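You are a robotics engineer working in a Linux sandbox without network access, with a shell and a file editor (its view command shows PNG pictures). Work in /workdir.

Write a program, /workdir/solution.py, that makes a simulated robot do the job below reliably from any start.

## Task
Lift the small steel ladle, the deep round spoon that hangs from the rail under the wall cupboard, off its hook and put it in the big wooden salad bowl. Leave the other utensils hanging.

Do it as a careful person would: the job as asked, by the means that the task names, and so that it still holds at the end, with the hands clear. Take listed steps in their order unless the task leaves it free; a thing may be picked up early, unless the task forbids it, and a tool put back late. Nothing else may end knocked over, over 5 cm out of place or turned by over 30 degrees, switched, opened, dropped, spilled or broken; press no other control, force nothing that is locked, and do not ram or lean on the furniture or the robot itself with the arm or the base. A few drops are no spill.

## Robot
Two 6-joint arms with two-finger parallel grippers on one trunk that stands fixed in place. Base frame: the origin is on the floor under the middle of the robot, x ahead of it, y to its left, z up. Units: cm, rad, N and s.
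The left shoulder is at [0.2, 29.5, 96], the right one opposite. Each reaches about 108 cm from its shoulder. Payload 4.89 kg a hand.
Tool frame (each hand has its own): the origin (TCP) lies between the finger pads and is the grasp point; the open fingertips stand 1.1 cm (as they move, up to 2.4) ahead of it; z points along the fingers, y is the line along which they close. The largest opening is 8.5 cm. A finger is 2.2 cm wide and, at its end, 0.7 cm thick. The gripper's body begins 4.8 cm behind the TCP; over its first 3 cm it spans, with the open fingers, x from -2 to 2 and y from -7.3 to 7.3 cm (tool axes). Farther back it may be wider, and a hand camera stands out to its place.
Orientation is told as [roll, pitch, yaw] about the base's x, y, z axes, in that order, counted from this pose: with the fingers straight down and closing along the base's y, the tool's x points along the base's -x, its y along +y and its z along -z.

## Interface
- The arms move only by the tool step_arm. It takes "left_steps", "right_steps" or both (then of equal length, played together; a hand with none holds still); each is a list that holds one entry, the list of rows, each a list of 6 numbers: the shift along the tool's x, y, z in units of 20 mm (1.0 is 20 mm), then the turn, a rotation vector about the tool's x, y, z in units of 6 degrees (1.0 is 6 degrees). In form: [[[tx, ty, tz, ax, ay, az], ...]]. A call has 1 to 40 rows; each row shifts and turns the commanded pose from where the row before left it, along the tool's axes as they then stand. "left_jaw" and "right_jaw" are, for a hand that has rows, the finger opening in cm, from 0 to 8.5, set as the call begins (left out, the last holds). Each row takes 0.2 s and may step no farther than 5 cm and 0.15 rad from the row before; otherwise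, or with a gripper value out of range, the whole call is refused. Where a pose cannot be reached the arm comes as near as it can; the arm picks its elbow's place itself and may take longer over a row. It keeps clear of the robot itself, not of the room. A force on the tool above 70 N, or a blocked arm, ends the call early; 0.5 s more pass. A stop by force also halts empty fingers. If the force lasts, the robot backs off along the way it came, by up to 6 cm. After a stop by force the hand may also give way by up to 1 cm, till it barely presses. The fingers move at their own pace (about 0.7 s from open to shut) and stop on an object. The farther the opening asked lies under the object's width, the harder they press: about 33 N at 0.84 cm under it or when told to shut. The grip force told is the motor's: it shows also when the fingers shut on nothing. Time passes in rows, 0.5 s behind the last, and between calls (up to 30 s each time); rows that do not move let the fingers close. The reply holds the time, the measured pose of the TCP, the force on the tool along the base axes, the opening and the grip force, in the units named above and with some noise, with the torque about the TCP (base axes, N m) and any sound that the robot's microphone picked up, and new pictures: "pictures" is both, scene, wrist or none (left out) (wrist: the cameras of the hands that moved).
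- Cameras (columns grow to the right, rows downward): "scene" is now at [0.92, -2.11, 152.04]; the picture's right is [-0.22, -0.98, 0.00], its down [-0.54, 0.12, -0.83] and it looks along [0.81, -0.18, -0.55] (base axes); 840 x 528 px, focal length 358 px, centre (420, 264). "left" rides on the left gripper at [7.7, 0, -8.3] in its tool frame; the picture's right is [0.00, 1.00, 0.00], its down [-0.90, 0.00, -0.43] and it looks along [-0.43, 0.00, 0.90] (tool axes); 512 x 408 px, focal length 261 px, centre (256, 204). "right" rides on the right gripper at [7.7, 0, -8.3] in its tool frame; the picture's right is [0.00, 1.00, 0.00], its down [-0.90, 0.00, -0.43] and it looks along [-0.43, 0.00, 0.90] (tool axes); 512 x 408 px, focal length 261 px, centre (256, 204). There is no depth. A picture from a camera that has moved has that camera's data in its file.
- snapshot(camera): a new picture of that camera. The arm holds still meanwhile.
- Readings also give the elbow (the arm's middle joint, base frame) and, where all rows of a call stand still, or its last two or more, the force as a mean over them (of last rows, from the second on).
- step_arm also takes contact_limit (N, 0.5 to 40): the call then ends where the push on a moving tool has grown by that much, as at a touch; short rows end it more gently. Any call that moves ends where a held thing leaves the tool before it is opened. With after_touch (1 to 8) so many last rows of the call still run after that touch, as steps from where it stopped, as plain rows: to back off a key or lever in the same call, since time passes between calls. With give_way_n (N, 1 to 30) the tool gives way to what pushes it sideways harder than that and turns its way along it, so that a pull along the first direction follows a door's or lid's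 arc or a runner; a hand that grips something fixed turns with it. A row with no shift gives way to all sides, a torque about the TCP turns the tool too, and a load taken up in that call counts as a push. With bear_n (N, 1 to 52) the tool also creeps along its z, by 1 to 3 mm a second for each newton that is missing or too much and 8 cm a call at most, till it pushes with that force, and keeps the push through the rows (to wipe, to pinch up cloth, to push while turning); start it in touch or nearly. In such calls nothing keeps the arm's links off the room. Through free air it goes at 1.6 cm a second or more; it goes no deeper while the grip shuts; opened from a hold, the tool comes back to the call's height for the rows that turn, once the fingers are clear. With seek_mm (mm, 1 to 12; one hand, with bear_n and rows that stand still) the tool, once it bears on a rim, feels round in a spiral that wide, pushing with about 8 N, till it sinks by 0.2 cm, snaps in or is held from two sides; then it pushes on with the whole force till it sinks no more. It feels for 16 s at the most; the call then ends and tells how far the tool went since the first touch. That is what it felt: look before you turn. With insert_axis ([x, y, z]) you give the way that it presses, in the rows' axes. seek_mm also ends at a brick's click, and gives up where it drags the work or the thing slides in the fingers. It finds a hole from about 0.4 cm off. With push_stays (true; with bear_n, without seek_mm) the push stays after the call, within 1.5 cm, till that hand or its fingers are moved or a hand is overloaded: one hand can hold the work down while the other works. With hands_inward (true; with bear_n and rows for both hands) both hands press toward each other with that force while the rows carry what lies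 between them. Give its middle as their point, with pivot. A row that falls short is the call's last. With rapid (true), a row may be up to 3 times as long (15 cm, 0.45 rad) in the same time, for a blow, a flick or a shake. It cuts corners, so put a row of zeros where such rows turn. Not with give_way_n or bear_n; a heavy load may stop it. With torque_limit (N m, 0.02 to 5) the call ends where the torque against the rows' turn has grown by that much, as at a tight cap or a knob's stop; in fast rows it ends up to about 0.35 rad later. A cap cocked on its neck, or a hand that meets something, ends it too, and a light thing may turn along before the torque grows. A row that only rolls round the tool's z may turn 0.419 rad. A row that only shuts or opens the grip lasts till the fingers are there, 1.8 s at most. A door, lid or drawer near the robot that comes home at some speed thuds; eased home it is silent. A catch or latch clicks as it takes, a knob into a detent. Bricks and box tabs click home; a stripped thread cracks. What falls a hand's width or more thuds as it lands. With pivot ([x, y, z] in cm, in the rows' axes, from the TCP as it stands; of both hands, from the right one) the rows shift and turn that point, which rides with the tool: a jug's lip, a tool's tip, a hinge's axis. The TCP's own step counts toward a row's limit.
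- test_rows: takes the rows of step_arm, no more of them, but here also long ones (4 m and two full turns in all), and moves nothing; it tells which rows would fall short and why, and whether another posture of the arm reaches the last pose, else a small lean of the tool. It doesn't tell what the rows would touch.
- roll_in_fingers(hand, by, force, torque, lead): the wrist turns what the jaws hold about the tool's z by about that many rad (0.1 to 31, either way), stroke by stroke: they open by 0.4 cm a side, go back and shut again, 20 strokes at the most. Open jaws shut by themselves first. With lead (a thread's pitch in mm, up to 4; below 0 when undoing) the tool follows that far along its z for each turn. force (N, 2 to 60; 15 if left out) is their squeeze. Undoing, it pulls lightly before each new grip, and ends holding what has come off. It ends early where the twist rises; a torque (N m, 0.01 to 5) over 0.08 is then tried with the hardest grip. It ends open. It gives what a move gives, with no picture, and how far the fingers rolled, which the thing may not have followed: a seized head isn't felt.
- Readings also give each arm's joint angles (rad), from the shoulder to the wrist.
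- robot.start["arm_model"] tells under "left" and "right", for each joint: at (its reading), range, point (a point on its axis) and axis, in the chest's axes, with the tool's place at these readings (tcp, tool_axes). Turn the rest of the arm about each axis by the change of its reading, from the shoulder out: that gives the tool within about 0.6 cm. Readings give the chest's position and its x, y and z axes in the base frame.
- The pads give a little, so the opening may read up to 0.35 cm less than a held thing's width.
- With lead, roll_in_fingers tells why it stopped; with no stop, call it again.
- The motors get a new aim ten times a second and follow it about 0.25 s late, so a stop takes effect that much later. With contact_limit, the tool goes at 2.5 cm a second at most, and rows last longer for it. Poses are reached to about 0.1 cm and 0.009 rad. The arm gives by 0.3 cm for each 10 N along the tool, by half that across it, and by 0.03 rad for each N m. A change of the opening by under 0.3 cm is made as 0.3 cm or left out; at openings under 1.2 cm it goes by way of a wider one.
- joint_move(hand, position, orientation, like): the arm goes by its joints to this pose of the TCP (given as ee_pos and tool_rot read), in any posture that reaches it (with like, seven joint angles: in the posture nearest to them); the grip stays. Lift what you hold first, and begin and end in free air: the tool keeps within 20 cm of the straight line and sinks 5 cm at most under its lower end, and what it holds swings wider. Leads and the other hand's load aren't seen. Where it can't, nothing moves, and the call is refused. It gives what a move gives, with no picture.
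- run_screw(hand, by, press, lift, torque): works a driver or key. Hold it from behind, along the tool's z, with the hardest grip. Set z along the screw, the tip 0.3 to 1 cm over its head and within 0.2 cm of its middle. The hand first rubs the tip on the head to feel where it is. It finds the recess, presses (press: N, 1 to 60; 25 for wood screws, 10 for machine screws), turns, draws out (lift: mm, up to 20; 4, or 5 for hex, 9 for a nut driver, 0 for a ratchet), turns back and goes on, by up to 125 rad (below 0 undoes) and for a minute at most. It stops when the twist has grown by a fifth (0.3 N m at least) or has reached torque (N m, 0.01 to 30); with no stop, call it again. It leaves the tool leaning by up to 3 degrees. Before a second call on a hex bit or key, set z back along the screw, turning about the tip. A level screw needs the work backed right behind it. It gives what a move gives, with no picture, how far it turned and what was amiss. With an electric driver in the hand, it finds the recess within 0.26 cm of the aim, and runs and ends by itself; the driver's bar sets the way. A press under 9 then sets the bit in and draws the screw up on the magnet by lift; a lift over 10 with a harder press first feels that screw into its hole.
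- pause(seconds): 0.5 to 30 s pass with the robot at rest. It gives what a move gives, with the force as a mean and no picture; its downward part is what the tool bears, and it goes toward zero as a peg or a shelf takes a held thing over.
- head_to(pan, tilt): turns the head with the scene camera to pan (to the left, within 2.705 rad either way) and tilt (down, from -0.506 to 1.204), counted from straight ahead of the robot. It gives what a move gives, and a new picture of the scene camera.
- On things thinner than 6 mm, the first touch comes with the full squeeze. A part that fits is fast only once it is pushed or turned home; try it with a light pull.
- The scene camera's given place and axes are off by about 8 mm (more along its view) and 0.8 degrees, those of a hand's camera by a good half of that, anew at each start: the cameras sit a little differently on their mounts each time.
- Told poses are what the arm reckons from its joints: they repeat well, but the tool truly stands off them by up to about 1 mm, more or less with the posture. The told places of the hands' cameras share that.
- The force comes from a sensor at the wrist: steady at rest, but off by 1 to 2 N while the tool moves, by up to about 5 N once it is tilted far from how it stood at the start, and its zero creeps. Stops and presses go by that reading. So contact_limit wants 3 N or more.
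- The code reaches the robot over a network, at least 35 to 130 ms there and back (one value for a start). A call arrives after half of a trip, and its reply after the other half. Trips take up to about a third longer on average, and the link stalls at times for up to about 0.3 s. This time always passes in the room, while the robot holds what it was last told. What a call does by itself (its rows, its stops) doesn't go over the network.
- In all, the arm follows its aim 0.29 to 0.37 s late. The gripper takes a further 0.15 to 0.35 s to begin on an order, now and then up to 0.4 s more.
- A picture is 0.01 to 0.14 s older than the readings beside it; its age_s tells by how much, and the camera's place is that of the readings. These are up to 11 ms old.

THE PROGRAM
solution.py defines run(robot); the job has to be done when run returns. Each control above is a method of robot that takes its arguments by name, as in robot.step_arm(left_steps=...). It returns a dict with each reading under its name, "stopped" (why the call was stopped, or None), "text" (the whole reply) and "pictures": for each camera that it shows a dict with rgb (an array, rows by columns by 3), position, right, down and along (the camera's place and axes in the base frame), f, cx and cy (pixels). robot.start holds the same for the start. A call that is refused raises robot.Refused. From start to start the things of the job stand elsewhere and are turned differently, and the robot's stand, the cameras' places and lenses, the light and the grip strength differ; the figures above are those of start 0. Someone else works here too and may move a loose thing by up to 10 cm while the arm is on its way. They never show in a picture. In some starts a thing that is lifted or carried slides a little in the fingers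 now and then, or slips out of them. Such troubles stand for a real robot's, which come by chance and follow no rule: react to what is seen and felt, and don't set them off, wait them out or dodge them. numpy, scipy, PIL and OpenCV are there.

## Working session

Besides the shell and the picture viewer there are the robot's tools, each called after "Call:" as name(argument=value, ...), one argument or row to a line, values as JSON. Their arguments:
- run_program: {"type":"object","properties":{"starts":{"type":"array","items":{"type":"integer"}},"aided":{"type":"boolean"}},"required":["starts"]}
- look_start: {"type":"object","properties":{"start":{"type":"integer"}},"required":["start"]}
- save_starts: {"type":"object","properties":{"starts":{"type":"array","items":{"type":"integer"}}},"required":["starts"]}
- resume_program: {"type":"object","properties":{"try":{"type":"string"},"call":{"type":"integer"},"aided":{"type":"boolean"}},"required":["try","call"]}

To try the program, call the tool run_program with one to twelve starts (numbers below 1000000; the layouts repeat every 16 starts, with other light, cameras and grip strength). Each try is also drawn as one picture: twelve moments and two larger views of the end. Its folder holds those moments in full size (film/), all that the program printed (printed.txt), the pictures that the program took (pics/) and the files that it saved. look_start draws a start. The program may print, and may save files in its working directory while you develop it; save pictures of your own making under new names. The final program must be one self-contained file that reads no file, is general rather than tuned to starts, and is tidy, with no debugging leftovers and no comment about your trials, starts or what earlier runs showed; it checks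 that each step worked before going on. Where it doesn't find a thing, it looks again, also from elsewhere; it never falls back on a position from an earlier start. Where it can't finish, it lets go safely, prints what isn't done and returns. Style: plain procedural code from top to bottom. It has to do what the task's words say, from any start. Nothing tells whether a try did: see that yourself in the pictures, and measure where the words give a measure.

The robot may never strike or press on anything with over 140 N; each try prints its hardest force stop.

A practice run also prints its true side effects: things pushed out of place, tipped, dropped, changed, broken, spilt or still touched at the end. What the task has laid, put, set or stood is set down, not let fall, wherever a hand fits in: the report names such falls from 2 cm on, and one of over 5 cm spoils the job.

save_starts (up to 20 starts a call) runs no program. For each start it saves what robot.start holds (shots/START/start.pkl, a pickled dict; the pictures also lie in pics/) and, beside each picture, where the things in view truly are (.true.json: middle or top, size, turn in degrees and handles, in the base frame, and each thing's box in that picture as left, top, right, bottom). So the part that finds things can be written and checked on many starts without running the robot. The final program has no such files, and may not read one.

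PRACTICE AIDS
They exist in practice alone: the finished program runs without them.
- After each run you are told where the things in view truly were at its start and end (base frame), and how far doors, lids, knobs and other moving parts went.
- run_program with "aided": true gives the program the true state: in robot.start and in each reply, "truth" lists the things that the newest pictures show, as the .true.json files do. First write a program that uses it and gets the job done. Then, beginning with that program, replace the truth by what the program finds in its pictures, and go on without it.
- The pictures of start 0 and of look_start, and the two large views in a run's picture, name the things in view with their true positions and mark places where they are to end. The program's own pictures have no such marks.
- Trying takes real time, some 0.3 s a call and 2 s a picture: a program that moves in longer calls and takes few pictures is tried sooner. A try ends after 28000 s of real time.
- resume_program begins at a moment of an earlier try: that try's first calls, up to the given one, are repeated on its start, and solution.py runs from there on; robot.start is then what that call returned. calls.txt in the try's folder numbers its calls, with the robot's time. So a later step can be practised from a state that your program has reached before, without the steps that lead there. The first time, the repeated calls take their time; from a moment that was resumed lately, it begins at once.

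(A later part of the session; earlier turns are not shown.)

View /workdir/runs/034_start48238/film.png

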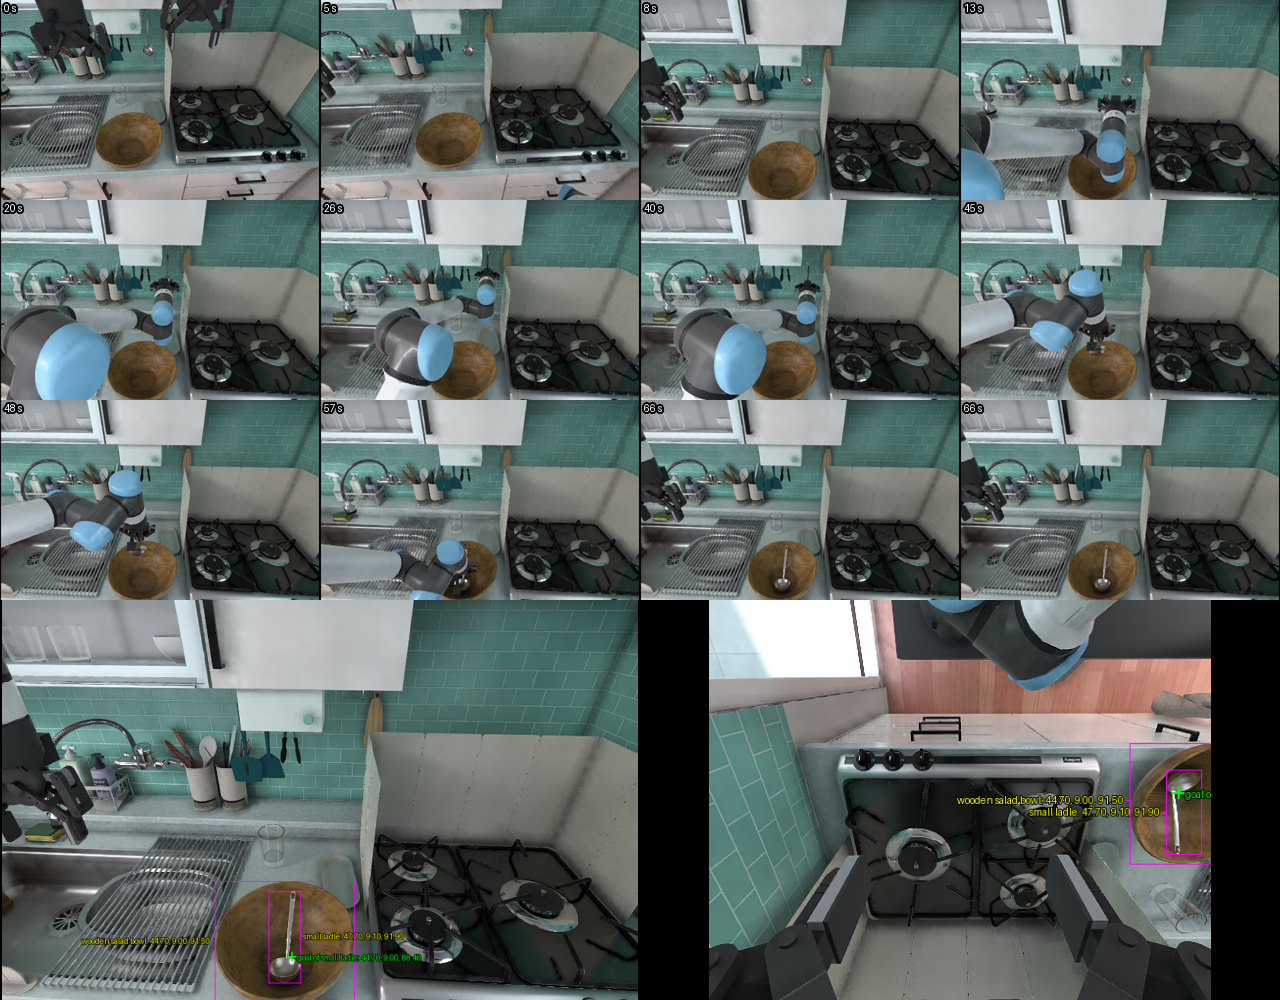

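```bash
cd /workdir && for d in runs/033_* runs/034_*; do echo "== $d: $(wc -l < $d/calls.txt) lines; $(cat $d/printed.txt | tr '\n' ' ')"; done; echo; cut -c1-260 runs/034_start48238/calls.txt; ls runs/034_start48238 runs/034_start48238/*/
```

```text
== runs/033_start48000: 42 lines; Done: the ladle lies in the bowl. 
== runs/033_start48017: 29 lines; Done: the ladle lies in the bowl. 
== runs/033_start48034: 41 lines; Done: the ladle lies in the bowl. 
== runs/033_start48051: 29 lines; Done: the ladle lies in the bowl. 
== runs/033_start48068: 29 lines; Done: the ladle lies in the bowl. 
== runs/033_start48085: 29 lines; Done: the ladle lies in the bowl. 
== runs/033_start48102: 29 lines; Done: the ladle lies in the bowl. 
== runs/033_start48119: 29 lines; Done: the ladle lies in the bowl. 
== runs/033_start48136: 29 lines; Done: the ladle lies in the bowl. 
== runs/033_start48153: 29 lines; Done: the ladle lies in the bowl. 
== runs/033_start48170: 29 lines; Done: the ladle lies in the bowl. 
== runs/033_start48187: 29 lines; Done: the ladle lies in the bowl. 
== runs/034_start48204: 29 lines; Done: the ladle lies in the bowl. 
== runs/034_start48221: 29 lines; Done: the ladle lies in the bowl. 
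== runs/034_start48238: 29 lines; Done: the ladle lies in the bowl. 
== runs/034_start48255: 29 lines; Done: the ladle lies in the bowl. 

1 2.9 s step_arm
2 5.2 s step_arm
3 6.4 s head_to
4 7.9 s head_to
5 10.8 s step_arm
6 13.3 s step_arm
7 14.2 s step_arm
8 16.3 s step_arm
9 17.2 s step_arm
10 17.9 s test_rows
11 19.8 s step_arm
12 21.7 s step_arm
13 22.6 s step_arm
14 26.0 s step_arm
15 27.9 s step_arm
16 29.0 s step_arm
17 31.7 s step_arm
18 34.4 s step_arm
19 39.7 s step_arm
20 42.0 s step_arm
21 45.2 s step_arm
22 46.1 s step_arm
23 47.7 s head_to
24 49.9 s step_arm
25 57.0 s step_arm
26 58.9 s step_arm
27 62.0 s step_arm
28 65.2 s step_arm
29 66.3 s head_to
runs/034_start48238:
calls.txt
film
film.png
pics
printed.txt
solution.py

runs/034_start48238/film/:
00_0s.png
01_5s.png
02_8s.png
03_13s.png
04_20s.png
05_26s.png
06_40s.png
07_45s.png
08_48s.png
09_57s.png
10_66s.png
11_66s.png

runs/034_start48238/pics/:
000_left.json
000_left.png
000_right.json
000_right.png
000_scene.json
000_scene.png
004_scene.json
004_scene.png
005_scene.json
005_scene.png
009_left.json
009_left.png
011_left.json
011_left.png
016_left.json
016_left.png
029_left.json
029_left.png
030_scene.json
030_scene.png
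038_scene.json
038_scene.png
```

```bash
cd /workdir && python3 - <<'E'
import glob,os
from PIL import Image, ImageDraw
ds=sorted(glob.glob('runs/033_*')+glob.glob('runs/034_*'))
W,H=400,252
sheet=Image.new('RGB',(W*4,H*4))
for k,d in enumerate(ds):
    L=[l.split() for l in open(d+'/calls.txt') if l.strip()]
    t=[float(l[1]) for l in L]; n=[l[3] for l in L]
    dur=[round(b-a,1) for a,b in zip([0]+t,t)]
    print(d,len(L),[ (x[:4],y) for x,y in zip(n[-8:],dur[-8:])], open(d+'/solution.py').read()==open('solution.py').read())
    f=sorted(glob.glob(d+'/pics/*_scene.png'))[-1]
    im=Image.open(f).convert('RGB')
    w,h=im.size
    im=im.crop((w//2-260,h-430,w//2+260,h)).resize((W,H))
    ImageDraw.Draw(im).text((4,4),d.split('start')[1],fill=(255,255,0))
    sheet.paste(im,((k%4)*W,(k//4)*H))
sheet.save('dev/final_sheet_16.png')
E
md5sum solution.py
```

```text
runs/033_start48000 42 [('step', 0.9), ('head', 1.6), ('step', 2.4), ('step', 7.3), ('step', 1.7), ('step', 3.2), ('step', 3.7), ('head', 1.1)] True
runs/033_start48017 29 [('step', 0.9), ('head', 1.6), ('step', 2.6), ('step', 7.1), ('step', 1.7), ('step', 3.2), ('step', 3.1), ('head', 1.1)] True
runs/033_start48034 41 [('step', 0.8), ('head', 1.7), ('step', 2.4), ('step', 7.1), ('step', 1.7), ('step', 3.0), ('step', 3.2), ('head', 1.1)] True
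runs/033_start48051 29 [('step', 0.9), ('head', 1.7), ('step', 2.3), ('step', 7.4), ('step', 1.7), ('step', 3.1), ('step', 3.3), ('head', 1.1)] True
runs/033_start48068 29 [('step', 0.9), ('head', 1.6), ('step', 2.4), ('step', 7.2), ('step', 1.9), ('step', 3.2), ('step', 3.5), ('head', 1.1)] True
runs/033_start48085 29 [('step', 0.9), ('head', 1.6), ('step', 2.3), ('step', 7.3), ('step', 1.9), ('step', 3.1), ('step', 3.4), ('head', 1.1)] True
runs/033_start48102 29 [('step', 1.0), ('head', 1.7), ('step', 2.4), ('step', 7.2), ('step', 1.8), ('step', 3.2), ('step', 3.3), ('head', 1.1)] True
runs/033_start48119 29 [('step', 1.0), ('head', 1.7), ('step', 2.0), ('step', 7.0), ('step', 1.9), ('step', 3.2), ('step', 3.5), ('head', 1.1)] True
runs/033_start48136 29 [('step', 0.9), ('head', 1.7), ('step', 2.6), ('step', 7.4), ('step', 1.8), ('step', 3.1), ('step', 3.1), ('head', 1.2)] True
runs/033_start48153 29 [('step', 0.9), ('head', 1.7), ('step', 2.3), ('step', 7.5), ('step', 1.9), ('step', 3.1), ('step', 3.6), ('head', 1.0)] True
runs/033_start48170 29 [('step', 0.9), ('head', 1.7), ('step', 2.5), ('step', 7.3), ('step', 2.0), ('step', 3.1), ('step', 3.2), ('head', 1.0)] True
runs/033_start48187 29 [('step', 1.0), ('head', 1.6), ('step', 3.2), ('step', 7.0), ('step', 2.7), ('step', 3.1), ('step', 3.3), ('head', 1.1)] True
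runs/034_start48204 29 [('step', 0.8), ('head', 1.7), ('step', 2.2), ('step', 7.2), ('step', 1.8), ('step', 3.1), ('step', 3.1), ('head', 1.1)] True
runs/034_start48221 29 [('step', 1.9), ('head', 1.5), ('step', 2.3), ('step', 7.3), ('step', 1.9), ('step', 3.1), ('step', 3.6), ('head', 1.0)] True
runs/034_start48238 29 [('step', 0.9), ('head', 1.6), ('step', 2.2), ('step', 7.1), ('step', 1.9), ('step', 3.1), ('step', 3.2), ('head', 1.1)] True
runs/034_start48255 29 [('step', 1.0), ('head', 1.6), ('step', 2.5), ('step', 7.2), ('step', 1.8), ('step', 3.2), ('step', 3.4), ('head', 1.1)] True
f97b3053eff16418ac49358cd83abf03  solution.py
```

View /workdir/dev/final_sheet_16.png

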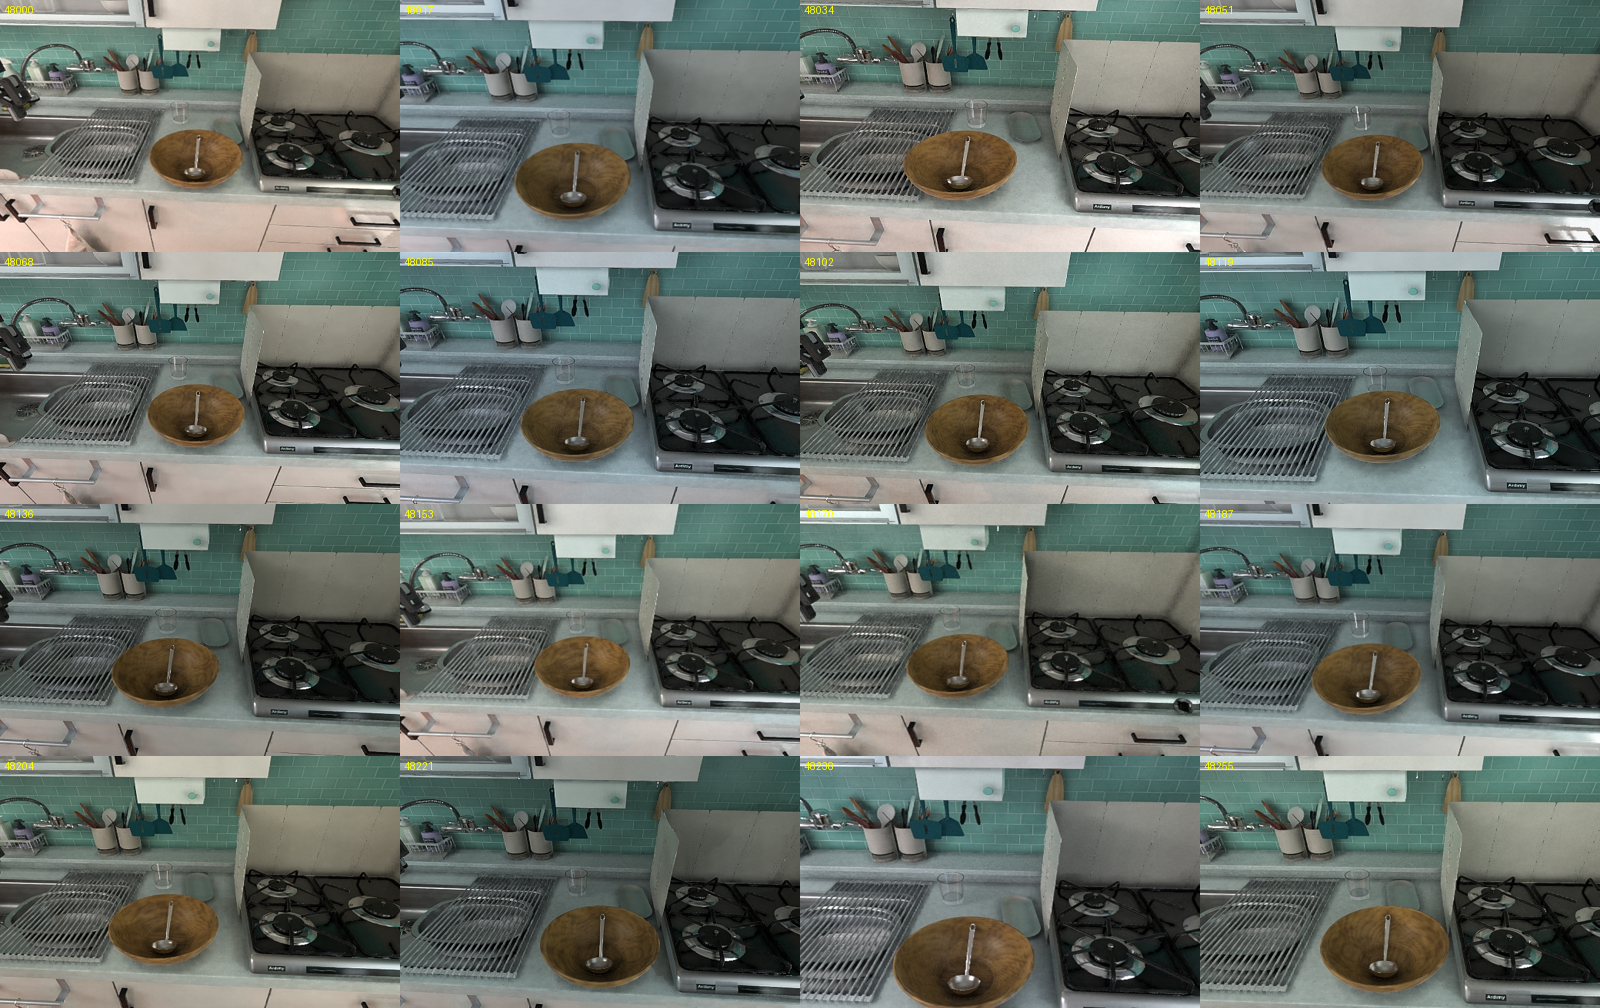

